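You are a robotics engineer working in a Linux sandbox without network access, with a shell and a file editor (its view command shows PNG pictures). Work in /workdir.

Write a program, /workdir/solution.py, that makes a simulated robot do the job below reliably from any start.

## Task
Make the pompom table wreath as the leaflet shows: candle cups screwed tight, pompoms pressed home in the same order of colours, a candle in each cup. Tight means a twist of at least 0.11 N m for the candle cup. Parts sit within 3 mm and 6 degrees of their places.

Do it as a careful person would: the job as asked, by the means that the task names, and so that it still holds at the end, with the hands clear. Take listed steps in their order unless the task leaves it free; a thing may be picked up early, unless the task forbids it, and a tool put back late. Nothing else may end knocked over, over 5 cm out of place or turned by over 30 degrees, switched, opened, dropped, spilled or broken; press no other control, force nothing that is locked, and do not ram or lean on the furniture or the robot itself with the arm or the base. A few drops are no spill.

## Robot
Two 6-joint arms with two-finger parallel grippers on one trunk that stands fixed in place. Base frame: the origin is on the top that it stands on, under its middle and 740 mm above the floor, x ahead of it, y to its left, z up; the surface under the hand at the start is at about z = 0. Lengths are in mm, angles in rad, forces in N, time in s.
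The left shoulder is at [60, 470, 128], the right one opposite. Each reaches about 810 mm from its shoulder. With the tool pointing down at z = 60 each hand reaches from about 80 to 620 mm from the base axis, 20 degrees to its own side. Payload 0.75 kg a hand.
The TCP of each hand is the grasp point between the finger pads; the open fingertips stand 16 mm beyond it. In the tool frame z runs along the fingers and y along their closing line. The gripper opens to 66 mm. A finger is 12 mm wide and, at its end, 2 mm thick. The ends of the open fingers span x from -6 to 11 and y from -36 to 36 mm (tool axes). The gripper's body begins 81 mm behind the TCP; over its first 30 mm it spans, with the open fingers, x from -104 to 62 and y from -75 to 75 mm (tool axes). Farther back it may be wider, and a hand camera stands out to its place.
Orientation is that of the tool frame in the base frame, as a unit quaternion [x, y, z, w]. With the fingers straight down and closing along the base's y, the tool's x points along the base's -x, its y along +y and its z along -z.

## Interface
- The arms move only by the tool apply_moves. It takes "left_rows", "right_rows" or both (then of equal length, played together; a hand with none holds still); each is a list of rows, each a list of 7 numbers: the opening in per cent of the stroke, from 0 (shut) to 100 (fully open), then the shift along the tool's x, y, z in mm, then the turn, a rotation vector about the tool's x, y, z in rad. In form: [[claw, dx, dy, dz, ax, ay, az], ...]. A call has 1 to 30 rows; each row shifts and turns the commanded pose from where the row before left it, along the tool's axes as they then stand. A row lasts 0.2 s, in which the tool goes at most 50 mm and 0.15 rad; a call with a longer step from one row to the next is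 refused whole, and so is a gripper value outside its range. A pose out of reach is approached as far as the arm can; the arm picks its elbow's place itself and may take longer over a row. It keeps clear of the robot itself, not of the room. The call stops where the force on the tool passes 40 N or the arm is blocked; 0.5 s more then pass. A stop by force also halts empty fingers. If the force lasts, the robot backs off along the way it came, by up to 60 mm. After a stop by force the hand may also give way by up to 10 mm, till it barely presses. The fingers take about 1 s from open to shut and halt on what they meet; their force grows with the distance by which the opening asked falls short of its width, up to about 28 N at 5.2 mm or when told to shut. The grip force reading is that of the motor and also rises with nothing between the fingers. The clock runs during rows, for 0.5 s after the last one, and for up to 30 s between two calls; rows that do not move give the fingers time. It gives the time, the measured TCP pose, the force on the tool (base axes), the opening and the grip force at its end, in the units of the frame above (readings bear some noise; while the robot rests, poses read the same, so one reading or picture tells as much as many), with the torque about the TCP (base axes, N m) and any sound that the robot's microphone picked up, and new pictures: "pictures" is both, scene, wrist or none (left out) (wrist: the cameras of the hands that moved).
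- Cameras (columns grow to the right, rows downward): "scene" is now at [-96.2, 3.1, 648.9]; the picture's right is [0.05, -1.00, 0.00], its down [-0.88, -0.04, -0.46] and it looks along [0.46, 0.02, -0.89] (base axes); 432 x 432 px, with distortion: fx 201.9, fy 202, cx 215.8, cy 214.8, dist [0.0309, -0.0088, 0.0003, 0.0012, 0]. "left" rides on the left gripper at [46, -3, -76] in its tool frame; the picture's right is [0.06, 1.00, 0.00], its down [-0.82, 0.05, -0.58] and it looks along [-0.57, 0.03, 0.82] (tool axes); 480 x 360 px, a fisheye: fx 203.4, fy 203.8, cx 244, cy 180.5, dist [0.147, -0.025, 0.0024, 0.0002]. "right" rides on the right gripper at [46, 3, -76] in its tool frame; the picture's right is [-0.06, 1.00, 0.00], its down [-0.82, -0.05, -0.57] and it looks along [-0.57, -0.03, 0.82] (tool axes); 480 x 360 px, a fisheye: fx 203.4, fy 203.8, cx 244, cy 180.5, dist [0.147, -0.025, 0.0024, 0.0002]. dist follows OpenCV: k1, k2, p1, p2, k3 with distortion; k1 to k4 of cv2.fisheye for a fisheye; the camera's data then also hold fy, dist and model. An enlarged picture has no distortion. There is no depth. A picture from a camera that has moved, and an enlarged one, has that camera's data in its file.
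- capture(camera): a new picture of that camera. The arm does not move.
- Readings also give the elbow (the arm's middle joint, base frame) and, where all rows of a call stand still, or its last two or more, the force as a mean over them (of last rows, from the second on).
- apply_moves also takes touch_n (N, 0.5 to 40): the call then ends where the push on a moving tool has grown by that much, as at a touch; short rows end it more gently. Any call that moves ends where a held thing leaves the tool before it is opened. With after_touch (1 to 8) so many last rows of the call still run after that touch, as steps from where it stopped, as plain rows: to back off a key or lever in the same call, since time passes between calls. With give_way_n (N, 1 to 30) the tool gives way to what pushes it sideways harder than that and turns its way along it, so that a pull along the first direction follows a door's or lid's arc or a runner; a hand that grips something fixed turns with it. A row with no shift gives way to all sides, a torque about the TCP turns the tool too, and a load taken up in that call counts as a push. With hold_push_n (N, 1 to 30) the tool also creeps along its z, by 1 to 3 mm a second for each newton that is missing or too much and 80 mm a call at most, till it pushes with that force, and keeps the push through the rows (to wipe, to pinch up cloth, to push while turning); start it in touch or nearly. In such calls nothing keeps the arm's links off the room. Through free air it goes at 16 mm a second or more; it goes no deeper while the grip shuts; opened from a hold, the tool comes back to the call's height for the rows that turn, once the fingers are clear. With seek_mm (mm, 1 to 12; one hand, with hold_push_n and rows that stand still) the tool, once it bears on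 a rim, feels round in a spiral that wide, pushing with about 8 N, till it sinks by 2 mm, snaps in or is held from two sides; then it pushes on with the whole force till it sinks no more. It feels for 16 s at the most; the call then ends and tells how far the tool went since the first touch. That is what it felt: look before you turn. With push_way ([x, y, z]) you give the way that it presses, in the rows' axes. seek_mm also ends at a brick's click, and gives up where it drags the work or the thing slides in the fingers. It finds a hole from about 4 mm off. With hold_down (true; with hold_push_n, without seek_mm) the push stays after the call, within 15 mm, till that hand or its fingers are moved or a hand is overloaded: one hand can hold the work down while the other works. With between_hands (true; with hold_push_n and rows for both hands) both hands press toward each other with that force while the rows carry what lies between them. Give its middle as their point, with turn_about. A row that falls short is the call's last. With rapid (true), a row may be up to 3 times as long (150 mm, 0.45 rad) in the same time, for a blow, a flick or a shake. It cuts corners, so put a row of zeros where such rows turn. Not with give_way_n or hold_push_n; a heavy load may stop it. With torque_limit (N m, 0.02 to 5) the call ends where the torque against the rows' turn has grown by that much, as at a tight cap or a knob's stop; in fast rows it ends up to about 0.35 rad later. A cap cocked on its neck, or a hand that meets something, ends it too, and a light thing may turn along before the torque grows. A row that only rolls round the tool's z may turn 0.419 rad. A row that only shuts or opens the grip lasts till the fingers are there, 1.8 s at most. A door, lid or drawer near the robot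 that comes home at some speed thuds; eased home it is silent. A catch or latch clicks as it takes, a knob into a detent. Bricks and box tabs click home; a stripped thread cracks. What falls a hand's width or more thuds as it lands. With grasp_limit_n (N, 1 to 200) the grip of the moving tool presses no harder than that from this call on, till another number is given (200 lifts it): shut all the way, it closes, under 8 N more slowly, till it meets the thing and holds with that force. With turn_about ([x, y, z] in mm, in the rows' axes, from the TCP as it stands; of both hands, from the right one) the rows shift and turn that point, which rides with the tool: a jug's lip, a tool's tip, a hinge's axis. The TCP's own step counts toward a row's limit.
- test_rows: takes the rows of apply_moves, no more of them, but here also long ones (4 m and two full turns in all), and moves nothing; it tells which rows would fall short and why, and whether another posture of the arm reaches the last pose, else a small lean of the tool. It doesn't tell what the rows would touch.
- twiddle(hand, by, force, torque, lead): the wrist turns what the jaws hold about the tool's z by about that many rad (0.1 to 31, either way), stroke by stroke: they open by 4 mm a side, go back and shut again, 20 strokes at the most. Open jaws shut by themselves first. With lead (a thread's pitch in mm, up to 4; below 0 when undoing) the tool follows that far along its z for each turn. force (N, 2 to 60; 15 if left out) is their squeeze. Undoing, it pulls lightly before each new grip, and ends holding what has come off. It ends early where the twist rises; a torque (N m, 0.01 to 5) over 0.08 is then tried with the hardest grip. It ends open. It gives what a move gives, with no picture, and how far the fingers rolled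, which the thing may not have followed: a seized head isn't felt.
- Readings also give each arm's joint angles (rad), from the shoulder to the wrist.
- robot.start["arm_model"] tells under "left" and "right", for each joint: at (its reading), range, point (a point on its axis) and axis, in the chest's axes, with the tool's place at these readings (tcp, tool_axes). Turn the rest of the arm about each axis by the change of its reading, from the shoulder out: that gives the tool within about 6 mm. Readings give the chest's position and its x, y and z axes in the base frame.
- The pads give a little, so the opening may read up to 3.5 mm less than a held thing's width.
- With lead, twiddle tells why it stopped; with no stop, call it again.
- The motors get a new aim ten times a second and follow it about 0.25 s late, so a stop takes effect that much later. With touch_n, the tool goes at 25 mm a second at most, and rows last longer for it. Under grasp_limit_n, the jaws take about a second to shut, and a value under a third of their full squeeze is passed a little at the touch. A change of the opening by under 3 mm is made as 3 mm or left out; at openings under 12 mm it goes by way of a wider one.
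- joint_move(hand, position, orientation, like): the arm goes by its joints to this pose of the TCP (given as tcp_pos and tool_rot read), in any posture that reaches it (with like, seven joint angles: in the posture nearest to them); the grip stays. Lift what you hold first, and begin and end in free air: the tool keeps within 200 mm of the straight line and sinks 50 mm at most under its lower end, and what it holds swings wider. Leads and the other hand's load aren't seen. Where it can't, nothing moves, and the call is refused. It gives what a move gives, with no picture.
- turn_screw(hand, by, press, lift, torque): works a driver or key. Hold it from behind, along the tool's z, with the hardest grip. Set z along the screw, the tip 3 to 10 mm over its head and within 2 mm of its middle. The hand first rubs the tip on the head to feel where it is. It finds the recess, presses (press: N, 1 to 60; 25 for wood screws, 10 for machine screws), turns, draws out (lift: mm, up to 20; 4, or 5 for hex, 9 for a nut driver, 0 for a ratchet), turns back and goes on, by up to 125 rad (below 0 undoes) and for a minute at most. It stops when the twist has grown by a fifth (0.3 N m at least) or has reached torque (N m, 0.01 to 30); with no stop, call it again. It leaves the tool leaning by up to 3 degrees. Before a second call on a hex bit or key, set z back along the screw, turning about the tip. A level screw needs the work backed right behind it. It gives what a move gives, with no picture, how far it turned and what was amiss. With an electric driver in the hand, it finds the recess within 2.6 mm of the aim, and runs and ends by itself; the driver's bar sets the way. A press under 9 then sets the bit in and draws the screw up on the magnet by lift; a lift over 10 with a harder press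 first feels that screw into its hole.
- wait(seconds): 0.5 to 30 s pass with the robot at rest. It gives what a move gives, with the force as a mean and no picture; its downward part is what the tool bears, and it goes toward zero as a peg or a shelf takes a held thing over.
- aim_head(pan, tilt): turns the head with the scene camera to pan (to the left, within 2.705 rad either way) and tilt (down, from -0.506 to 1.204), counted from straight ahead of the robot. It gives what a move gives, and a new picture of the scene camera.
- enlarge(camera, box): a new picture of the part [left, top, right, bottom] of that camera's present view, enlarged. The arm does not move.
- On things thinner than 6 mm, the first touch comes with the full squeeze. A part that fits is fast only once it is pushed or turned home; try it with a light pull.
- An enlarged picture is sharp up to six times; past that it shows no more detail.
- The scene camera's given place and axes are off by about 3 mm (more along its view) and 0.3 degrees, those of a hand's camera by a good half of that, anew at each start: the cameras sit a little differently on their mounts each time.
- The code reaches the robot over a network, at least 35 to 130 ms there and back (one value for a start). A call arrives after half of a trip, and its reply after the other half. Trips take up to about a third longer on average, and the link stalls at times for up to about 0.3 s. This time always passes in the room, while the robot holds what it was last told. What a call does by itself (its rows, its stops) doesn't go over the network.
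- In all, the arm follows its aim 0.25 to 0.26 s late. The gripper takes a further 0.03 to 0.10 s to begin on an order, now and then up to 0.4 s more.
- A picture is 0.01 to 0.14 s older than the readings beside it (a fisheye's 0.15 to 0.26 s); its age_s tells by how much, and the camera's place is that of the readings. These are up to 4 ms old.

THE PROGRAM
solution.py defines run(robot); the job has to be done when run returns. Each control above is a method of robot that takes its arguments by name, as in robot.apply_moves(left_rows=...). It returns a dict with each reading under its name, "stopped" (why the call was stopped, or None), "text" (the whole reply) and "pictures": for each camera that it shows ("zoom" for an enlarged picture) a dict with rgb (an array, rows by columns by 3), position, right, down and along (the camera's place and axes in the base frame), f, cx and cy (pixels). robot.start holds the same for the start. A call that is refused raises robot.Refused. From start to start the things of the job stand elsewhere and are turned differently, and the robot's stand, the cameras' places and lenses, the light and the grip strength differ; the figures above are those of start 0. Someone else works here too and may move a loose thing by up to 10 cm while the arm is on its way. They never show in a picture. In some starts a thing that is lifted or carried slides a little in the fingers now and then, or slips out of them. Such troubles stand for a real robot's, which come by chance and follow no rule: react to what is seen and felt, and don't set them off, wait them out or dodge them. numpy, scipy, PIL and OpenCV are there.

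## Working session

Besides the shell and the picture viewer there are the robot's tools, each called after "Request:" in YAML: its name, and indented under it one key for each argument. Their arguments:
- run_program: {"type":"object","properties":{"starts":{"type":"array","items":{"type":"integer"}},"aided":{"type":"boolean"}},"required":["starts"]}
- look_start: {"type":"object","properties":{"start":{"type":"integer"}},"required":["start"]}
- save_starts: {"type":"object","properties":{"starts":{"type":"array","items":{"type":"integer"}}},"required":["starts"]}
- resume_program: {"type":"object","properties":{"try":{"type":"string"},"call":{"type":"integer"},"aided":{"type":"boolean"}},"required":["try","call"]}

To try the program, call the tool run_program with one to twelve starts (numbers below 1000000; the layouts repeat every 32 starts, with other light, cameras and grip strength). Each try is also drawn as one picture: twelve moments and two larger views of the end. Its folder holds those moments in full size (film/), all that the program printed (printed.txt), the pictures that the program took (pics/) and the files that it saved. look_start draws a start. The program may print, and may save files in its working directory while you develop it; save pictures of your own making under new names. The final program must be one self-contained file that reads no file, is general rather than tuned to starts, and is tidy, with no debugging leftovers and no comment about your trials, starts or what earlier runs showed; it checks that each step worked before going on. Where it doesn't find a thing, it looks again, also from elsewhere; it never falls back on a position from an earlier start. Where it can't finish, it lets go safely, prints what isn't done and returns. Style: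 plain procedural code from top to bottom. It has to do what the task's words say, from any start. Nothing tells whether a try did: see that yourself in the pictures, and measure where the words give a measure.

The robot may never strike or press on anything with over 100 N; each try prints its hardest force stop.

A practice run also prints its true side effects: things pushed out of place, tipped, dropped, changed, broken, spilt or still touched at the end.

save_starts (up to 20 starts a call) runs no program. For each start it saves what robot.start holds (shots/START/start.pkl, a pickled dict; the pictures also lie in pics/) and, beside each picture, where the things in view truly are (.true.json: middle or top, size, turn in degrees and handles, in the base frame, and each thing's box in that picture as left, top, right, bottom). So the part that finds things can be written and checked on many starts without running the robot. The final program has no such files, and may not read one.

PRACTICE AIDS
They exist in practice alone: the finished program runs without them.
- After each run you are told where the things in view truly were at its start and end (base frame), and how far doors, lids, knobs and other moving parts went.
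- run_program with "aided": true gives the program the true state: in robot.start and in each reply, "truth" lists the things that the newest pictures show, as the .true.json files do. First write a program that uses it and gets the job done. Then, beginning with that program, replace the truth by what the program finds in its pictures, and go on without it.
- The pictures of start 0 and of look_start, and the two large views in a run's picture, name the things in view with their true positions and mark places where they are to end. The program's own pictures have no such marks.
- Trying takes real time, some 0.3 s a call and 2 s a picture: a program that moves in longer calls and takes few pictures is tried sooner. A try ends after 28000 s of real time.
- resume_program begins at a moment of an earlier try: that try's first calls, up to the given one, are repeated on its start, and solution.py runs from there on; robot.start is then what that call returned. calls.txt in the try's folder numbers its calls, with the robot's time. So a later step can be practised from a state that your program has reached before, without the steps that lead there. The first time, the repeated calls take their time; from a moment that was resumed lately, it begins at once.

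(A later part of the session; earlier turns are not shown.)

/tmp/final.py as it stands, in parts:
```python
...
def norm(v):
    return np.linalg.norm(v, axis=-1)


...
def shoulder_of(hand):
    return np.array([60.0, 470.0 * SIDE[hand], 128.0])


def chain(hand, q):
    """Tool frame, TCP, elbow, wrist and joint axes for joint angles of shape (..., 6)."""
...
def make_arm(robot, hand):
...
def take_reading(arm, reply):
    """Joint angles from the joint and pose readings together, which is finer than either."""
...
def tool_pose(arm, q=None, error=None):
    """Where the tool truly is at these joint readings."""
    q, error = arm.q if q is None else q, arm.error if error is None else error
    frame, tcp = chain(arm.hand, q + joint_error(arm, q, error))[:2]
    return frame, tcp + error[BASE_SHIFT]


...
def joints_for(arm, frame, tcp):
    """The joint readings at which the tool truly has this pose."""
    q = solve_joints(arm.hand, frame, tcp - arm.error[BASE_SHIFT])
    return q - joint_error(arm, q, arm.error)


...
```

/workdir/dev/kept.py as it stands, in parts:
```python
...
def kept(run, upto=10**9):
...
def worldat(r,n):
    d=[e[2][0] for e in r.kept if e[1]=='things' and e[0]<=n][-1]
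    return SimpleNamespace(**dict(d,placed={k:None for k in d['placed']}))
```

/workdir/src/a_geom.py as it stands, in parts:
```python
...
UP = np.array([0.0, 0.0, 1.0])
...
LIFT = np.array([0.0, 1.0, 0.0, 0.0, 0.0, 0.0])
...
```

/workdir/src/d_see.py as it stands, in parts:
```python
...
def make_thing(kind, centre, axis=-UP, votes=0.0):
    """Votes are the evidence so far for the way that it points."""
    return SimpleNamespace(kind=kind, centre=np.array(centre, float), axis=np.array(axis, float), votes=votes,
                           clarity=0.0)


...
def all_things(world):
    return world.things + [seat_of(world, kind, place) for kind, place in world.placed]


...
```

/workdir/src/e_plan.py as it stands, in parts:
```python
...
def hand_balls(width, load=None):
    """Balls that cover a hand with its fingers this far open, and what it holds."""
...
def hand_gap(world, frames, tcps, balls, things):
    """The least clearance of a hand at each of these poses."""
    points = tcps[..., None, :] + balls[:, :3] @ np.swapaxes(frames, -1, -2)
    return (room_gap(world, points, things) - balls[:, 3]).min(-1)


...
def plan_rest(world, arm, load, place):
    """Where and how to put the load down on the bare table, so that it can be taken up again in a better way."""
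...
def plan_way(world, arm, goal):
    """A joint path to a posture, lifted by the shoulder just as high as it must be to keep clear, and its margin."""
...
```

```bash
cd /workdir && cat src/a_geom.py | sed -n 1,110p; cat dev/logwrap.py; ls dev
```

```text
from types import SimpleNamespace

import cv2
import numpy as np
from scipy.linalg import block_diag
from scipy.spatial.transform import Rotation

UP = np.array([0.0, 0.0, 1.0])
SIDE = {"left": 1.0, "right": -1.0}

# The arm: link lengths and joint ranges (waist, shoulder, elbow, forearm, pitch, roll).
UPPER_ARM = np.array([60.0, 0.0, 300.0])
FOREARM = 300.0
HAND = 200.0
Q_LOW = np.array([-3.05, -1.81, 0.035, -3.05, -1.83, -3.05])
Q_HIGH = np.array([3.05, 1.22, 3.10, 3.05, 2.19, 3.05])
STRAIGHT_ELBOW = np.arctan2(UPPER_ARM[0], UPPER_ARM[2])
LIFT = np.array([0.0, 1.0, 0.0, 0.0, 0.0, 0.0])
STROKE = 66.0


def unit(v):
    v = np.asarray(v, float)
    return v / np.maximum(np.linalg.norm(v, axis=-1, keepdims=True), 1e-12)


def norm(v):
    return np.linalg.norm(v, axis=-1)


def turn(vector):
    return Rotation.from_rotvec(vector).as_matrix()


def turn_between(a, b):
    """Rotation vector that takes the frame a to the frame b."""
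    return Rotation.from_matrix(b @ np.swapaxes(a, -1, -2)).as_rotvec()


def about_y(a):
    c, s, o = np.cos(a), np.sin(a), np.zeros_like(a)
    return np.stack([c, o, s, o, o + 1, o, -s, o, c], -1).reshape(np.shape(a) + (3, 3))


def about_z(a):
    c, s, o = np.cos(a), np.sin(a), np.zeros_like(a)
    return np.stack([c, -s, o, s, c, o, o, o, o + 1], -1).reshape(np.shape(a) + (3, 3))


def shoulder_of(hand):
    return np.array([60.0, 470.0 * SIDE[hand], 128.0])


def chain(hand, q):
    """Tool frame, TCP, elbow, wrist and joint axes for joint angles of shape (..., 6)."""
    q, s = np.asarray(q, float), SIDE[hand]
    waist = about_z(-s * q[..., 0])
    upper = waist @ about_y(q[..., 1])
    fore = upper @ about_y(q[..., 2])
    twisted = fore @ about_z(-s * q[..., 3])
    frame = twisted @ about_y(q[..., 4]) @ about_z(-s * q[..., 5])
    elbow = shoulder_of(hand) + upper @ UPPER_ARM
    wrist = elbow + FOREARM * fore[..., 2]
    axes = [-s * waist[..., 2], waist[..., 1], waist[..., 1], -s * fore[..., 2], twisted[..., 1], -s * frame[..., 2]]
    return frame, wrist + HAND * frame[..., 2], elbow, wrist, np.stack(axes, -2)


def jacobian(hand, q, point=None):
    _, tcp, elbow, wrist, axes = chain(hand, q)
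    pivots = np.array([shoulder_of(hand)] * 2 + [elbow] + [wrist] * 3)
    return np.r_[np.cross(axes, (tcp if point is None else point) - pivots).T, axes.T]


def solve_joints(hand, frame, tcp):
    """Joint angles with the elbow up and the wrist bent forward; NaN where out of reach."""
    s, upper = SIDE[hand], norm(UPPER_ARM)
    w = tcp - HAND * frame[..., 2] - shoulder_of(hand)
    out, heading = np.hypot(w[..., 0], w[..., 1]), np.arctan2(w[..., 1], w[..., 0])
    cosine = (out ** 2 + w[..., 2] ** 2 - upper ** 2 - FOREARM ** 2) / (2 * upper * FOREARM)
    knee = np.arccos(np.where(np.abs(cosine) <= 1, cosine, np.nan))
    lean = np.arctan2(out, w[..., 2]) - np.arctan2(FOREARM * np.sin(knee), upper + FOREARM * np.cos(knee))
    m = np.swapaxes(about_z(heading) @ about_y(lean + knee), -1, -2) @ frame
    return np.stack([-s * heading, lean - STRAIGHT_ELBOW, knee + STRAIGHT_ELBOW,
                     -s * np.arctan2(m[..., 1, 2], m[..., 0, 2]), np.arccos(np.clip(m[..., 2, 2], -1, 1)),
                     -s * np.arctan2(m[..., 2, 1], -m[..., 2, 0])], -1)


def weight_torque(hand, q):
    """Torque (N m) that the arm's own weight puts on each joint."""
    frame, _, elbow, wrist, axes = chain(hand, q)
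    base = shoulder_of(hand)
    masses = [(0.8, (base + elbow) / 2), (0.7, (elbow + wrist) / 2), (0.9, wrist + 85 * frame[..., 2])]
    torques = []
    for joint, (pivot, first) in enumerate([(base, 0), (base, 0), (elbow, 1), (wrist, 2), (wrist, 2), (wrist, 2)]):
        lever = sum(mass * (centre - pivot) for mass, centre in masses[first:])
        torques.append(0.00981 * (np.cross(lever, -UP) * axes[..., joint, :]).sum(-1))
    return np.stack(torques, -1)


def tool_frame(heading, tilt=0.0, lean=0.0):
    """Fingers down with the camera looking toward heading, then swung forward by tilt and sideways by lean."""
    heading, tilt, lean = np.broadcast_arrays(*[np.asarray(a, float) for a in (heading, tilt, lean)])
    sideways = about_z(np.array(-np.pi / 2)) @ about_y(lean) @ about_z(np.array(np.pi / 2))
    return about_z(heading) @ sideways @ about_y(np.pi - tilt)


# A view is a picture as the robot gives it, with the camera's true frame and place added.

def given_frame(picture):
    u, _, vt = np.linalg.svd(np.array([picture["right"], picture["down"], picture["along"]], float).T)

import pickle as _pk, time as _tm, traceback as _tb
class _Log:
    def __init__(s, robot):
        s.r = robot; s.start = robot.start; s.Refused = robot.Refused; s.n = 0; s.truth = robot.start.get('truth') or []
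        s.f = open('log.pkl', 'wb'); s.t0 = _tm.time(); s._put('start', {}, robot.start)
    def _put(s, name, kw, r):
        d = {k: v for k, v in r.items() if k != 'pictures'}
        d['pictures'] = {c: {a: b for a, b in p.items() if a != 'rgb'} for c, p in r.get('pictures', {}).items()}
        _pk.dump((s.n, name, kw, d, _tm.time() - s.t0), s.f); s.f.flush()
    def __getattr__(s, name):
        def call(**kw):
            if _tm.time() - s.t0 > DEV_CAP: raise TimeoutError('cap')
            try:
                r = getattr(s.r, name)(**kw)
            except s.Refused as e:
                s.n += 1; s._put(name, kw, {'refused': str(e)}); raise
            s.n += 1; s._put(name, kw, r)
            if r.get('truth'): s.truth = r['truth']
            return r
        return call
_txt = None
def dbg(*a):
    global _txt
    if _txt is None: _txt = open('dbg.txt', 'w')
    import numpy as _np
    a = [_np.round(x, 2).tolist() if isinstance(x, _np.ndarray) else round(float(x), 3) if isinstance(x, (float, _np.floating)) else x for x in a]
    print(f'[{_L.n}]', *a, file=_txt, flush=True)
_kf = None
def keep(tag, *items):
    global _kf
    if _kf is None: _kf = open('keep.pkl', 'wb')
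    out = []
    for x in items:
        if isinstance(x, dict): x = {k: v for k, v in x.items() if k not in ('rgb', 'covered')}
        elif hasattr(x, 'arms'): x = dict(origin=x.origin, yaw=x.yaw, ring=x.ring, things=x.things, placed=list(x.placed))
        out.append(x)
    _pk.dump((_L.n, tag, out), _kf); _kf.flush()
def describe(world, t):
    c = to_board(world, t.centre); T = np.degrees(np.arccos(np.clip(-t.axis[2], -1, 1)))
    return f"{t.kind[:3]}({c[0]:.1f},{c[1]:.1f},{c[2]:.1f}" + (f" T{T:.0f}/{np.degrees(np.arctan2(t.axis[1], t.axis[0])):.0f}" if T > 1 else "") + f" c{t.clarity:.1f})"
def true_near(world, p):
    if not _L.start.get('truth'): return ''
    cy = max(t['centre'][1] for t in _L.start['truth'] if 'battery' in t['name']) - 365
    c = to_board(world, p)
    ts = [(np.array(t['centre']) - [384, cy, 0], t) for t in _L.truth]
    q, t = min(ts, key=lambda x: norm(x[0] - c))
    return f"TRUE({q[0]:.0f},{q[1]:.0f},{q[2]:.0f} T{t['tilt']}/{t['yaw']+90:.0f})" if norm(q - c) < 30 else ''
def dev_steps(world):
    global _W, STEPS_TODO
    _W = world
    import os
    key = tuple(round(x) for x in _L.start['right_tcp_pos'] + _L.start['left_tcp_pos'])
    todo = DEV_TODO(_L.start['pictures']['scene']['f'], key)
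    if todo:
        global parts_left
        parts_left = lambda world: [(k, p) for k, p in todo if (k, p) not in world.done]
    return os.getcwd(), key, todo
def dev_give_up(world, part):
    dbg("GIVE UP", part); world.done.add(part); return True
_run = run
def run(robot):
    global _L
    _L = _Log(robot)
    try:
        _run(_L)
    except Exception:
        dbg(_tb.format_exc()); print(_tb.format_exc()[-40:])
    dbg('real time', _tm.time() - _L.t0, len(_W.placed))
    print(len(_W.placed))
ba.pkl
ba.py
cam0.py
cand.py
cdata.py
ceval.py
cload.py
common.py
cres.py
cview.py
cviews.py
e10.py
e2.py
e3.py
e4.py
e5.py
e6.py
e7.py
e8.py
e9.py
ed.py
ends.py
exp.py
feel.py
final_subs.py
fric.py
h6.py
h8.py
head.txt
hit.py
inhand.py
kept.py
kin0.py
land.py
layouts.py
loads.py
logwrap.py
mkfinal.py
mode_all.py
mode_base.py
mode_cups.py
mode_drop.py
mode_exp.py
mode_roll.py
mode_split.py
mode_wall.py
multi.py
perch.py
pics.py
replay.py
sheet.py
show.sh
span.sh
stiff.py
surv.py
t11.py
t12.py
t13.py
t20.py
t21.py
t22.py
t23.py
times.py
txt.py
util.py
waist.py
```

```bash
cd /workdir && cat dev/kept.py dev/util.py | head -80; sed -n 770,800p runs/033_start1004/dbg.txt | cut -c1-260; sed -n 1,75p src/c_calib.py
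```

```text
exec(open('/workdir/dev/surv.py').read())
def keep(*a): pass
def kept(run, upto=10**9):
    r=Run(run); out=[]; f=open(r.d+'keep.pkl','rb')
    while True:
        try: e=pickle.load(f)
        except EOFError: break
        if e[0]>upto: break
        out.append(e)
    r.kept=out
    def view(n):
        v=[e[2][0] for e in out if e[0]==n and e[1] in('look','zoom','scene')][0]
        return dict(v,rgb=r.pic(n)['rgb'])
    r.view=view
    return r
def worldat(r,n):
    d=[e[2][0] for e in r.kept if e[1]=='things' and e[0]<=n][-1]
    return SimpleNamespace(**dict(d,placed={k:None for k in d['placed']}))
import pickle, glob, json, numpy as np, cv2
from PIL import Image
def lastrun(k=1): return sorted(glob.glob('/workdir/runs/*/'))[-k]
def rundir(n): return glob.glob(f'/workdir/runs/{n:03d}_*/')[0]
def loadlog(d):
    out=[]; f=open(d+'log.pkl','rb')
    while True:
        try: out.append(pickle.load(f))
        except EOFError: return out
def pic(d,n,c):
    p=json.load(open(f'{d}pics/{n:03d}_{c}.json'))
    p={k:(np.array(v) if isinstance(v,list) else v) for k,v in p.items()}
    p['rgb']=np.array(Image.open(f'{d}pics/{n:03d}_{c}.png').convert('RGB'))
    return p
def montage(ims,cols,path='/workdir/v/m.png',size=None,labels=None):
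    ims=[np.asarray(i) for i in ims]
    ims=[np.dstack([i]*3) if i.ndim==2 else i for i in ims]
    if size: ims=[cv2.resize(i,size,interpolation=cv2.INTER_AREA if i.shape[1]>size[0] else cv2.INTER_CUBIC) for i in ims]
    h=max(i.shape[0] for i in ims); w=max(i.shape[1] for i in ims)
    W=np.zeros((h*((len(ims)+cols-1)//cols),w*cols,3),np.uint8)
    for k,i in enumerate(ims):
        i=np.ascontiguousarray(i).astype(np.uint8).copy()
        if labels: cv2.putText(i,str(labels[k]),(3,14),0,0.5,(255,255,0),1)
        W[(k//cols)*h:(k//cols)*h+i.shape[0],(k%cols)*w:(k%cols)*w+i.shape[1]]=i
    Image.fromarray(W).save(path)
class Run:
    def __init__(s,d):
        if not d.startswith('/'): d='/workdir/runs/'+d
        d=d.rstrip('/')+'/'; s.d=d; s.log=loadlog(d)
        pre=sorted({int(f.split('/')[-1].split('_')[0]) for f in glob.glob(d+'pics/*.png')})
        withp=[e[0] for e in s.log if e[3].get('pictures')]
        s.pre=dict(zip(withp,pre)); s.by={e[0]:e for e in s.log}
        if len(withp)!=len(pre): print('picture count differs',len(withp),len(pre))
    def pic(s,n,c=None):
        ps=s.by[n][3]['pictures']; c=c or list(ps)[0]
        p=dict(ps[c]); p['rgb']=np.array(Image.open(glob.glob(f'{s.d}pics/{s.pre[n]:03d}_{c}.png')[0]).convert('RGB')); return p
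    def pics(s,cam=None): return [(n,c) for n in s.pre for c in s.by[n][3]['pictures'] if cam is None or c==cam]
[1284] close [0.93, -1.44, 0.35] [2.44, 2.39, -2.32, 1.35, -1.13, -1.64]
[1285] close [0.4, -0.85, -0.34] [1.56, 2.69, -5.54, -0.3, 3.75, -0.56]
[1286] close [-0.19, 0.62, 0.24] [-0.63, -3.53, 6.62, -0.12, -5.22, -2.84]
[1287] feel [0.65, -0.42, -0.85] [-0.3, 1.2, 7.6]
[1288] feel [-0.84, -0.5, -4.6]
[1289] in [-1.45, 1.29, -20.77] [0.0, 0.0, 0.0]
[1290] in [-1.48, 0.96, -20.78] [0.0, 0.0, 0.0]
[1292] FASTENED candle 10 True 2016.5
[1293] PICK left can(-261.9,135.8,11.0 T90/104 c1.3) 28.301 -88.0 0.0 0.0
[1297] learn left 2 2 0.272 0.31 pre 1.937 ring [371.42, 48.69, -9.79]
[1299] close [0.49, 0.07, 1.12] [3.05, 4.72, -0.63, -2.24, -0.83, 2.69]
[1300] grip 20.4 -88.0 [-0.5, -0.1, -1.11]
[1301] lifted [0.18, 1.82, 29.31]
[1302] REST 1.919 can(-237.8,-63.2,11.7 T90/-101 c0.0)
[1302] way -20.266
[1303] way -19.672
[1304] way -19.671
[1305] TROUBLE the arm finds no way to a pose
[1320] ring match 15.246 [370.75, 49.16, -0.17] [371.42, 48.69, -0.17]
[1320] survey [0, 0, 0, 0, 1]
[1320] REST 1.319 can(-237.8,-63.2,11.7 T90/-101 c0.0)
[1320] way -19.61
[1321] way -18.54
[1322] way -18.54
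[1323] TROUBLE the arm finds no way to a pose
[1337] ring match 15.206 [370.76, 49.47, -0.17] [371.42, 48.69, -0.17]
[1337] survey [0, 0, 0, 0, 1]
[1337] REST 1.319 can(-237.8,-63.2,11.7 T90/-101 c0.0)
[1337] way -18.54
[1338] way -18.54
[1339] way -17.609
# ---------------------------------------------------------------------------------------------------------------------
# The kit's board, in its own axes: the origin under the ring's middle, x away from the robot.

BOARD_TOP, RING_TOP, RACK_TOP, STAND_TOP = 9.0, 31.0, 28.0, 33.0
RING_RADIUS, RING_INNER, RING_OUTER = 118.0, 91.0, 145.0
CHAMFER = 1.2
# The ring's 16 places are counted anticlockwise from its far side.
PLACE_ANGLES = np.radians(22.5 * np.arange(16))
PLACES = np.c_[RING_RADIUS * np.cos(PLACE_ANGLES), RING_RADIUS * np.sin(PLACE_ANGLES), np.full(16, RING_TOP)]
STUDS = [2, 6, 10, 14]
HOLES = [place for place in range(16) if place not in STUDS]
RING_HOLES = PLACES[HOLES]
RACK_HOLES = np.array([[x, y, RACK_TOP] for y in (205, 280, -205, -280) for x in (-115, -40, 35)])
STAND_HOLES = np.array([[x, y, STAND_TOP] for y in (365, -365) for x in (-90, 10)])
# Blocks, each as its middle, its half sizes and its top: the mat, racks and stands, and what stands around the board.
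BLOCKS = ([((7.5, 0), (182.5, 440), BOARD_TOP)] + [((-40, y), (95, 20), RACK_TOP) for y in (205, 280, -205, -280)]
          + [((-40, y), (75, 25), STAND_TOP) for y in (365, -365)])
CLUTTER = [((297, 351), (101, 139), 72), ((326, 320), (72, 90), 125),
           ((0, 900), (600, 210), 250), ((0, -900), (600, 210), 250)]
LEAFLET = np.array([[200, -214, 0], [200, 214, 0], [355, 214, 258], [355, -214, 258]], float)
# The leaflet's steps in their order, each with its places on the ring.
STEPS = {"cup": STUDS, "green": [3, 7, 11, 15], "red": [12, 4, 8, 0], "silver": [1, 5, 9, 13], "candle": STUDS}


def on_board(world, points):
    return np.asarray(points, float) @ about_z(np.array(world.yaw)).T + world.origin


def on_ring(ring, points):
    return np.asarray(points, float) @ about_z(np.array(ring[2])).T + [ring[0], ring[1], 0]


def all_holes(world, ring):
    """The middles of the dark spots that the holes make, which lie a little below their rims."""
    return np.r_[on_ring(ring, RING_HOLES) - CHAMFER * UP, on_board(world, RACK_HOLES) - 0.6 * UP]


def to_board(world, points):
    return (np.asarray(points, float) - world.origin) @ about_z(np.array(world.yaw))


def plan_grid(middle, half, step, z):
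    """Points of a level patch, as an image whose columns run along x and rows along y."""
    xs = middle[0] + np.arange(-half[0], half[0] + step / 2, step)
    ys = middle[1] + np.arange(-half[1], half[1] + step / 2, step)
    return np.stack(np.broadcast_arrays(xs[None, :], ys[:, None], np.array(float(z))), -1)


def disc(radius):
    return cv2.getStructuringElement(cv2.MORPH_ELLIPSE, (2 * int(radius) + 1,) * 2)


def find_holes(view, middle, half):
    """Pixel places of the small dark round spots in the wood, looked for in a plan of the picture."""
    step = 0.75
    grid = plan_grid(middle, half, step, RING_TOP)
    plan = cv2.GaussianBlur(sample(view["rgb"], project(view, grid)).astype(np.float32), (0, 0), 1.0)
    red = plan[..., 0]
    around = cv2.morphologyEx(red, cv2.MORPH_CLOSE, np.ones((19, 19), np.uint8))
    wood = (red > 1.3 * plan[..., 2]) & (plan[..., 1] > 0.62 * red) & (red > 60)
    _, labels, stats, _ = cv2.connectedComponentsWithStats((red < 0.78 * around).astype(np.uint8))
    found = []
    for label, (x, y, w, h, area) in enumerate(stats):
        if not (14 < area < 150 and max(w, h) < 17 and 6 <= x < red.shape[1] - w - 6 and 6 <= y < red.shape[0] - h - 6):
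            continue
        box = slice(y - 6, y + h + 6), slice(x - 6, x + w + 6)
        core = cv2.dilate((labels[box] == label).astype(np.uint8), disc(2))
        rim = cv2.dilate(core, disc(3)) > core
        level = np.median(red[box][rim]) + 1e-3
        weight = np.clip(1 - red[box] / level - 0.08, 0, 0.25) * core
        if wood[box][rim].mean() > 0.97 and red[box][rim].min() > 0.75 * level and weight.sum() > 3:
            found.append(np.tensordot(weight, grid[box], 2) / weight.sum())
    found = np.reshape(found, (-1, 3))
    found = found[unit(view["eye"] - found)[:, 2] > 0.38]
    return project(view, found)
```

```bash
cd /workdir && cat dev/replay.py dev/surv.py; sed -n 1,204p src/b_move.py
```

```text
exec(open('/workdir/dev/kept.py').read())
import sys,re
def replay(d):
    """Re-run the arms' learning over a log; yields (run, n, tag, arm, view, world)."""
    r=kept(d); w=worldat(r,10**9); w.placed={}; w.ring=np.r_[w.origin[:2],w.yaw]; w.ring_spread=np.diag([.2,.2,.001])**2
    rob=SimpleNamespace(start=dict(r.by[0][3])); arms={h:make_arm(rob,h) for h in SIDE}
    K={}
    for e in r.kept: K.setdefault(e[0],[]).append(e)
    for n,name,kw,rep,t in r.log[1:]:
        if 'refused' in rep: continue
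        for h in SIDE:
            if (h+'_rows' in kw or kw.get('hand')==h) : take_reading(arms[h],rep)
        tags=[e[1] for e in K.get(n,[])]
        if 'things' in tags:
            ring=[e for e in K[n] if e[1]=='things'][0][2][0]['ring']
            if norm((ring-w.ring)*[1,1,118])>6: w.ring=ring; w.ring_spread=np.diag([4,4,.03])**2
        if 'look' in tags:
            a=arms[kw['camera']]; take_reading(a,r.by[n-1][3])
            if n>55: ring_touched(w)
            yield r,n,'look',a,learn_from(w,a,r.pic(n)),w,K[n]
        elif 'zoom' in tags:
            a=arms[kw['camera']]; yield r,n,'load' if 'load' in tags else 'zoom',a,hand_view(a,r.pic(n)),w,K[n]
import sys; sys.path.insert(0,'/workdir/dev')
from util import *
import glob
def dbg(*a): pass
for f in sorted(glob.glob('/workdir/src/*.py')): exec(compile(open(f).read(), f, 'exec'))
S=[3,8,17,20,27,41,118,152,190,224]
def load(s):
    r=Run(f'013_start{s}'); st=pickle.load(open(r.d+'state.pkl','rb'))
    world=SimpleNamespace(origin=st['origin'],yaw=st['yaw'],ring=st['ring'],scene_error=st['scene_error'])
    world.scene=scene_view(world,r.pic(5))
    V={n:scene_view(world,r.pic(n)) for n in (6,7,8,21,22,23,24,25)}
    for n,h,f,e in st['views']: V[n]=dict(r.pic(n),frame=f,eye=e)
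    cy=r.by[0][3]['truth']; cy=[t['centre'][1] for t in cy if 'battery' in t['name']]; cy=max(cy)-365
    world.true_origin=np.array([384,cy,0.])
    def truth(n):
        out=[]
        for t in r.by[n][3]['truth']:
            t=dict(t); t['c']=on_board(world,np.array(t['centre'])-world.true_origin); out.append(t)
        return out
    return r,world,V,truth
def true_things(truth,n):
    out=[]
    for t in truth(n):
        T=np.radians(t['tilt']); az=np.radians(t['yaw']+90); d=np.array([np.sin(T)*np.cos(az),np.sin(T)*np.sin(az),-np.cos(T)])
        if 'pompom' in t['name']: out.append(make_thing('ball',t['c']-8*d,d))
        elif 'cup' in t['name']: out.append(make_thing('cup',t['c'],d))
        else: out.append(make_thing('candle',t['c']-12.5*UP,d))
    return out
def draw(v,things,k=2):
    im=cv2.resize(v['rgb'],None,fx=k,fy=k,interpolation=cv2.INTER_CUBIC)
    for t in things:
        P=lambda p:np.round((project(v,p)+0.5)*k*8-4).astype(np.int32)
        cv2.polylines(im,[P(outline(v,SHAPES[t.kind],t.centre,t.axis))],True,(0,255,255) if t.kind!='silver' else (255,0,255),1,cv2.LINE_AA,3)
        if t.kind in COLOURS and t.axis[2]>-0.999: cv2.polylines(im,[P(outline(v,SHAPES['peg'],t.centre,t.axis))],True,(0,255,255),1,cv2.LINE_AA,3)
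        if hasattr(t,'score'): cv2.putText(im,f'{t.score:.2f} {t.share:.2f}',tuple(int(x) for x in P(t.centre)//8-[30,0]),0,0.45,(255,255,0),1)
    return im
_load=load
def load(s):
    r,w,V,truth=_load(s); st=pickle.load(open(r.d+'state.pkl','rb'))
    for n,h,f,e in st['views']:
        m,mf=st['mounts'][h]; err=st['errors'][h]; fr=f@(mf@turn(err[EYE_TURN])).T
        V[n]['tool']=(fr,e-fr@(m+err[EYE_SHIFT]),66)
    return r,w,V,truth
# ---------------------------------------------------------------------------------------------------------------------
# Moving an arm. Its error model is a vector: joint zeros, hand camera shift and turn, base shift, flex under the
# arm's weight, and the play that the joints have taken up in the present posture.

ZEROS, EYE_SHIFT, EYE_TURN, BASE_SHIFT, FLEX, PLAY = (slice(0, 6), slice(6, 9), slice(9, 12), slice(12, 15),
                                                       slice(15, 18), slice(18, 24))
ERROR_SPREAD = np.array([0.025, 0.025, 0.025, 0.06, 0.04, 0.06] + [1.5] * 3 + [0.003] * 3 + [4.0, 4.0, 1.5]
                        + [0.001, 0.002, 0.008] + [0.0006, 0.0006, 0.0008, 0.0015, 0.0012, 0.0015])
SAG = np.array([0.0, 2.9, 2.3, 12.0, 12.0, 0.0]) / 1000
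GIVE = np.array([7.5, 2.9, 2.3, 18.0, 12.0, 40.0]) / 1000
FRICTION = np.array([4.0, 12.5, 5.0, 2.5, 3.5, 4.5]) / 1000


class Trouble(Exception):
    """A step did not go as planned."""


def make_arm(robot, hand):
    arm = SimpleNamespace(robot=robot, hand=hand, error=np.zeros(24), spread=np.diag(ERROR_SPREAD ** 2), q=None,
                          aim=None, claw=100.0, load=None, misses=0, blind=0, parked=False, snapped=False,
                          lens=robot.start["pictures"][hand])
    take_reading(arm, robot.start)
    frame, tcp = chain(hand, arm.q)[:2]
    arm.mount_frame = frame.T @ given_frame(arm.lens)
    arm.mount = frame.T @ (np.array(arm.lens["position"]) - tcp)
    return arm


def take_reading(arm, reply):
    """Joint angles from the joint and pose readings together, which is finer than either."""
    hand = arm.hand
    q = np.delete(np.array(reply[hand + "_joint angles"], float), 2)
    frame, tcp = chain(hand, q)[:2]
    miss = np.r_[reply[hand + "_tcp_pos"] - tcp,
                 turn_between(frame, Rotation.from_quat(reply[hand + "_tool_rot"]).as_matrix())]
    weight = np.array([10.0] * 3 + [1600.0] * 3)
    rows = np.r_[jacobian(hand, q) * weight[:, None], 1600 * np.eye(6)]
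    q = q + np.linalg.lstsq(rows, np.r_[miss * weight, np.zeros(6)], rcond=None)[0]
    if arm.q is not None:
        keep = np.ones(24)
        keep[PLAY] = np.exp(-norm(q - arm.q) / 0.3)
        arm.error = arm.error * keep
        arm.spread = arm.spread * np.outer(keep, keep) + np.diag((1 - keep ** 2) * ERROR_SPREAD ** 2)
    arm.q, arm.reply = q, reply
    arm.width = reply[hand + "_gripper_width"]
    arm.snapped |= any(line.startswith("heard") and "snap" in line for line in reply.get("text", "").splitlines())


def joint_error(arm, q, error):
    flex = np.r_[0.0, error[FLEX], error[FLEX][-1], 0.0]
    return error[ZEROS] + error[PLAY] + flex * weight_torque(arm.hand, q)


def tool_pose(arm, q=None, error=None):
    """Where the tool truly is at these joint readings."""
    q, error = arm.q if q is None else q, arm.error if error is None else error
    frame, tcp = chain(arm.hand, q + joint_error(arm, q, error))[:2]
    return frame, tcp + error[BASE_SHIFT]


def place_of(arm, point):
    frame, tcp = tool_pose(arm)
    return tcp + frame @ point


def joints_for(arm, frame, tcp):
    """The joint readings at which the tool truly has this pose."""
    q = solve_joints(arm.hand, frame, tcp - arm.error[BASE_SHIFT])
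    return q - joint_error(arm, q, arm.error)


def rest_aim(arm, q):
    return q - SAG * weight_torque(arm.hand, q)


def sync_aim(arm):
    """Give the arm a known aim at its present pose."""
    frame, tcp = chain(arm.hand, rest_aim(arm, arm.q))[:2]
    like = np.insert(arm.q, 2, 0.0)
    reply = arm.robot.joint_move(hand=arm.hand, position=tcp.tolist(),
                                 orientation=Rotation.from_matrix(frame).as_quat().tolist(), like=like.tolist())
    arm.aim = frame, tcp
    take_reading(arm, reply)


def send_rows(arm, rows, aim, **options):
    """Play rows that end at a commanded pose. Any stop but at an asked-for torque is trouble."""
    arm.claw, arm.parked = rows[-1][0], False
    size = -(-len(rows) // -(-len(rows) // 30))
    for first in range(0, len(rows), size):
        take_reading(arm, arm.robot.apply_moves(**{arm.hand + "_rows": rows[first:first + size]}, **options))
        stop = arm.reply["stopped"]
        if stop:
            arm.aim = chain(arm.hand, arm.q)[:2]
            if "torque grew" in stop:
                return
            raise Trouble(stop)
    arm.aim = aim


def play_aims(arm, aims):
    """Send the arm through these joint aims, in as few rows as their steps allow."""
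    if not np.isfinite(aims).all():
        raise Trouble("a pose is out of reach")
    rows, (frame, tcp) = [], arm.aim
    for next_frame, next_tcp in zip(*chain(arm.hand, np.asarray(aims))[:2]):
        shift, swing = next_tcp - tcp, turn_between(frame, next_frame)
        parts = int(max(norm(shift) / 49, norm(swing) / 0.148)) + 1
        for _ in range(parts):
            rows.append([arm.claw] + (frame.T @ shift / parts).tolist() + (frame.T @ swing / parts).tolist())
            frame = turn(swing / parts) @ frame
        frame, tcp = next_frame, next_tcp
    send_rows(arm, rows, (frame, tcp))


def friction_aims(arm, points):
    """Aims that bring the joints to these readings in turn, each joint led by its friction."""
    aims, lead, previous = [], np.zeros(6), arm.q
    for q in points:
        lead, previous = np.clip(lead + (q - previous) / 0.002, -1, 1), q
        aims.append(rest_aim(arm, q) + FRICTION * lead)
    return aims


def pass_through(arm, points, trust):
    """Bring the joints to these readings in turn; a share of the miss at the end is put down to the aim."""
    aims = friction_aims(arm, points)
    play_aims(arm, aims)
    arm.aim = chain(arm.hand, aims[-1] + trust * np.clip(arm.q - points[-1], -0.012, 0.012))[:2]


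def follow(arm, path, speed=1.0):
    """Follow a dense joint path, easing in and out."""
    path = np.vstack([arm.q, path])
    if not np.isfinite(path).all():
        raise Trouble("a pose is out of reach")
    frames, tcps = chain(arm.hand, path)[:2]
    effort = np.maximum.reduce([norm(np.diff(tcps, axis=0)) / 42, norm(turn_between(frames[:-1], frames[1:])) / 0.135,
                                np.abs(np.diff(path, axis=0)).max(1) / 0.2]) / speed + 1e-9
    done = np.r_[0, np.cumsum(effort)]
    steps = np.r_[0.5, np.ones(int(done[-1])), 0.5, 0.2] if done[-1] > 0.4 else np.array([0.7, 0.3])
    marks = np.cumsum(steps) / steps.sum() * done[-1]
    pass_through(arm, np.stack([np.interp(marks, done, path[:, j]) for j in range(6)], -1), 0.4)


def go_straight(arm, frame, tcp, speed=1.0):
    now_frame, now_tcp = tool_pose(arm)
    swing = turn_between(now_frame, frame)
    count = int(max(norm(tcp - now_tcp) / 8, norm(swing) / 0.05)) + 1
    part = np.arange(1, count + 1)[:, None] / count
    follow(arm, joints_for(arm, turn(part * swing) @ now_frame, now_tcp + part * (tcp - now_tcp)), speed)


def push_along(arm, frame, point, spots, forces):
    """Take a point of the tool over these spots, the soft joints bent just so that it presses straight down."""
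    points = joints_for(arm, np.broadcast_to(frame, (len(spots), 3, 3)), np.array(spots) - frame @ point)
    frame, tcp = chain(arm.hand, arm.q)[:2]
    downward = -jacobian(arm.hand, arm.q, tcp + frame @ point)[2] / 1000
    play_aims(arm, friction_aims(arm, points + np.outer(forces, GIVE * downward)))


def rise(arm, height, speed=0.6):
    """Go straight up, as far as the reach allows and on by the shoulder alone."""
    frame, tcp = tool_pose(arm)
    heights = np.linspace(0, height, int(height / 5) + 2)
    path = joints_for(arm, np.broadcast_to(frame, (len(heights), 3, 3)), tcp + heights[:, None] * UP)
    fine = ((path > Q_LOW + 0.05) & (path < Q_HIGH - 0.05)).all(1) & (path[:, 2] > STRAIGHT_ELBOW + 0.15)
    path = np.vstack([arm.q, path[1:][np.cumprod(fine[1:]) > 0]])
    left = height - heights[len(path) - 1]
    follow(arm, np.vstack([path, path[-1] - LIFT * left / norm((tcp - shoulder_of(arm.hand))[:2])]), speed)


def roll(arm, angle, lead=0.0, **options):
    """Turn the tool about its own axis, advancing by the lead for each turn."""
    count, (frame, tcp) = int(abs(angle) / 0.41) + 1, arm.aim
    advance = lead * angle / (2 * np.pi)
    send_rows(arm, [[arm.claw, 0, 0, advance / count, 0, 0, angle / count]] * count,
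              (frame @ about_z(np.array(angle)), tcp + advance * frame[:, 2]), **options)


def claw_for(width):
    return float(np.clip(100 * width / STROKE, 0, 100))


def set_claw(arm, width):
    """Open the fingers to a width in mm, or shut them with 0."""
    send_rows(arm, [[claw_for(width), 0, 0, 0, 0, 0, 0]], arm.aim)


def close_in(arm, frame, tcp, point=(0, 0, 0), within=0.7):
    """Come down to a pose from just above, each joint the same way every time, till a tool point lands well."""
    goal, above = [joints_for(arm, frame, tcp + z * UP) for z in (0, 3)]
    way = np.where(goal > above, 1, -1) * np.maximum(np.abs(goal - above), 0.005)
    for _ in range(3):
        pass_through(arm, goal - np.outer([1, 1, 0.5, 0.15, 0], way), 1.0)
        miss = tcp + frame @ point - place_of(arm, point)
        dbg("close", miss, (arm.q - goal) * 1000)
        touches = arm.reply[arm.hand + "_force"][2] > 10
        if miss[2] < (-3.5 if touches else -18):
            raise Trouble("the hand is blocked")
        if touches or norm(miss[:2]) < within and abs(miss[2]) < 1.3:
            return
```

```bash
cd /workdir && cat > dev/w1004.py <<'E'
exec(open('/workdir/dev/kept.py').read())
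r=kept('033_start1004',1325); w=worldat(r,1320)
rob=SimpleNamespace(start=dict(r.by[0][3])); arm=make_arm(rob,'left')
for n in (1301,1320):
    k=max(i for i in range(n+1) if 'left_joint angles' in r.by[i][3])
    take_reading(arm,r.by[k][3]); arm.claw=0; arm.width=20.4
    s=np.radians(-88); arm.load=make_thing('candle',[2.5,0,9],[np.sin(s),0,np.cos(s)])
    w.least_gap=-2.5
    plan=plan_rest(w,arm,arm.load,14)
    goal=joints_for(arm,plan.frame,plan.tcp+60*UP)
    print(plan.cost,plan.tcp,arm.q.round(2),goal.round(2),plan_way(w,arm,goal)[1])
    ends=np.array([arm.q,goal]); tcps=chain('left',ends)[1]; balls=hand_balls(20.4,arm.load)
    for level in (0,130,235,330):
        lifts = np.clip((level - tcps[:, 2]) / norm((tcps - shoulder_of(arm.hand))[:, :2]), 0, 0.7)
        corners = np.r_[ends[:1], ends - np.outer(lifts, LIFT), ends[1:]]
        path = np.concatenate([np.linspace(a, b, int(np.abs(b - a).max() / 0.04) + 2) for a, b in zip(corners, corners[1:])])
        frames, points = tool_pose(arm, path)
        gaps = hand_gap(w, frames, points, balls, all_things(w))
        print(level,gaps.round(0)[::3],points[gaps.argmin()].round())
E
python dev/w1004.py
```

```text
1.9196013877582097 [149.55442489  -2.1387468   20.78169725] [ 1.45 -0.06  2.3  -0.18  0.95 -2.94] [ 1.38  0.46  1.41  0.01  1.24 -0.38] -23.485704608958272
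0 [ 25.  25.  27.  29.  31.  33.  35.  34.  26.  21.  22.   5. -15. -31.
 -39. -41. -38. -25.  -8.   5.  -1.  -1.   3.] [140.  56.  76.]
130 [ 25.  32.  28.  29.  40.  53.  68.  62.  56.  49.  39.  31.  28.  28.
   8. -12. -27. -35. -37. -34. -22.  -5.   2.  -2.  -0.   2.] [141.  47. 145.]
235 [ 25.  32.  28.  30.  36.  46.  57.  62.  70.  81.  94. 105.  98.  88.
  76.  66.  59.  54.  44.  23.   5. -10. -18. -24. -22. -13.   2.   1.
  -1.  -1.   1.   3.] [140.  50. 253.]
330 [ 25.  32.  28.  30.  36.  46.  58.  64.  72.  83.  97. 112. 109. 102.
  91.  83.  76.  72.  69.  52.  35.  21.   9.   3.  -3.  -5.  -2.   7.
  15.   3.  -2.  -0.   2.] [138.  63. 322.]
1.9196013877582097 [149.55442489  -2.1387468   20.78169725] [-0.19 -0.27  1.81 -0.03  1.61 -0.21] [ 1.38  0.46  1.41  0.01  1.24 -0.38] -19.639367707981194
0 [104. 108. 121. 135. 150. 155. 144. 108.  66.  21.  -9.  -0.  17.   2.
   3.] [313. 119. 141.]
130 [104. 108. 121. 135. 149. 164. 155. 118.  77.  31. -10.   0.  19.  36.
   1.   2.] [312. 120. 173.]
235 [104. 108. 121. 134. 148. 162. 176. 136.  98.  67.  47.  42.  58.  51.
  -1.  -2.   0.   2.] [149.   1. 201.]
330 [104. 107. 112. 118. 127. 138. 149. 161. 173. 186. 183. 160. 142. 129.
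 118.  74.  30.  10.   0.  -2.   1.   3.] [148.   3. 215.]
```

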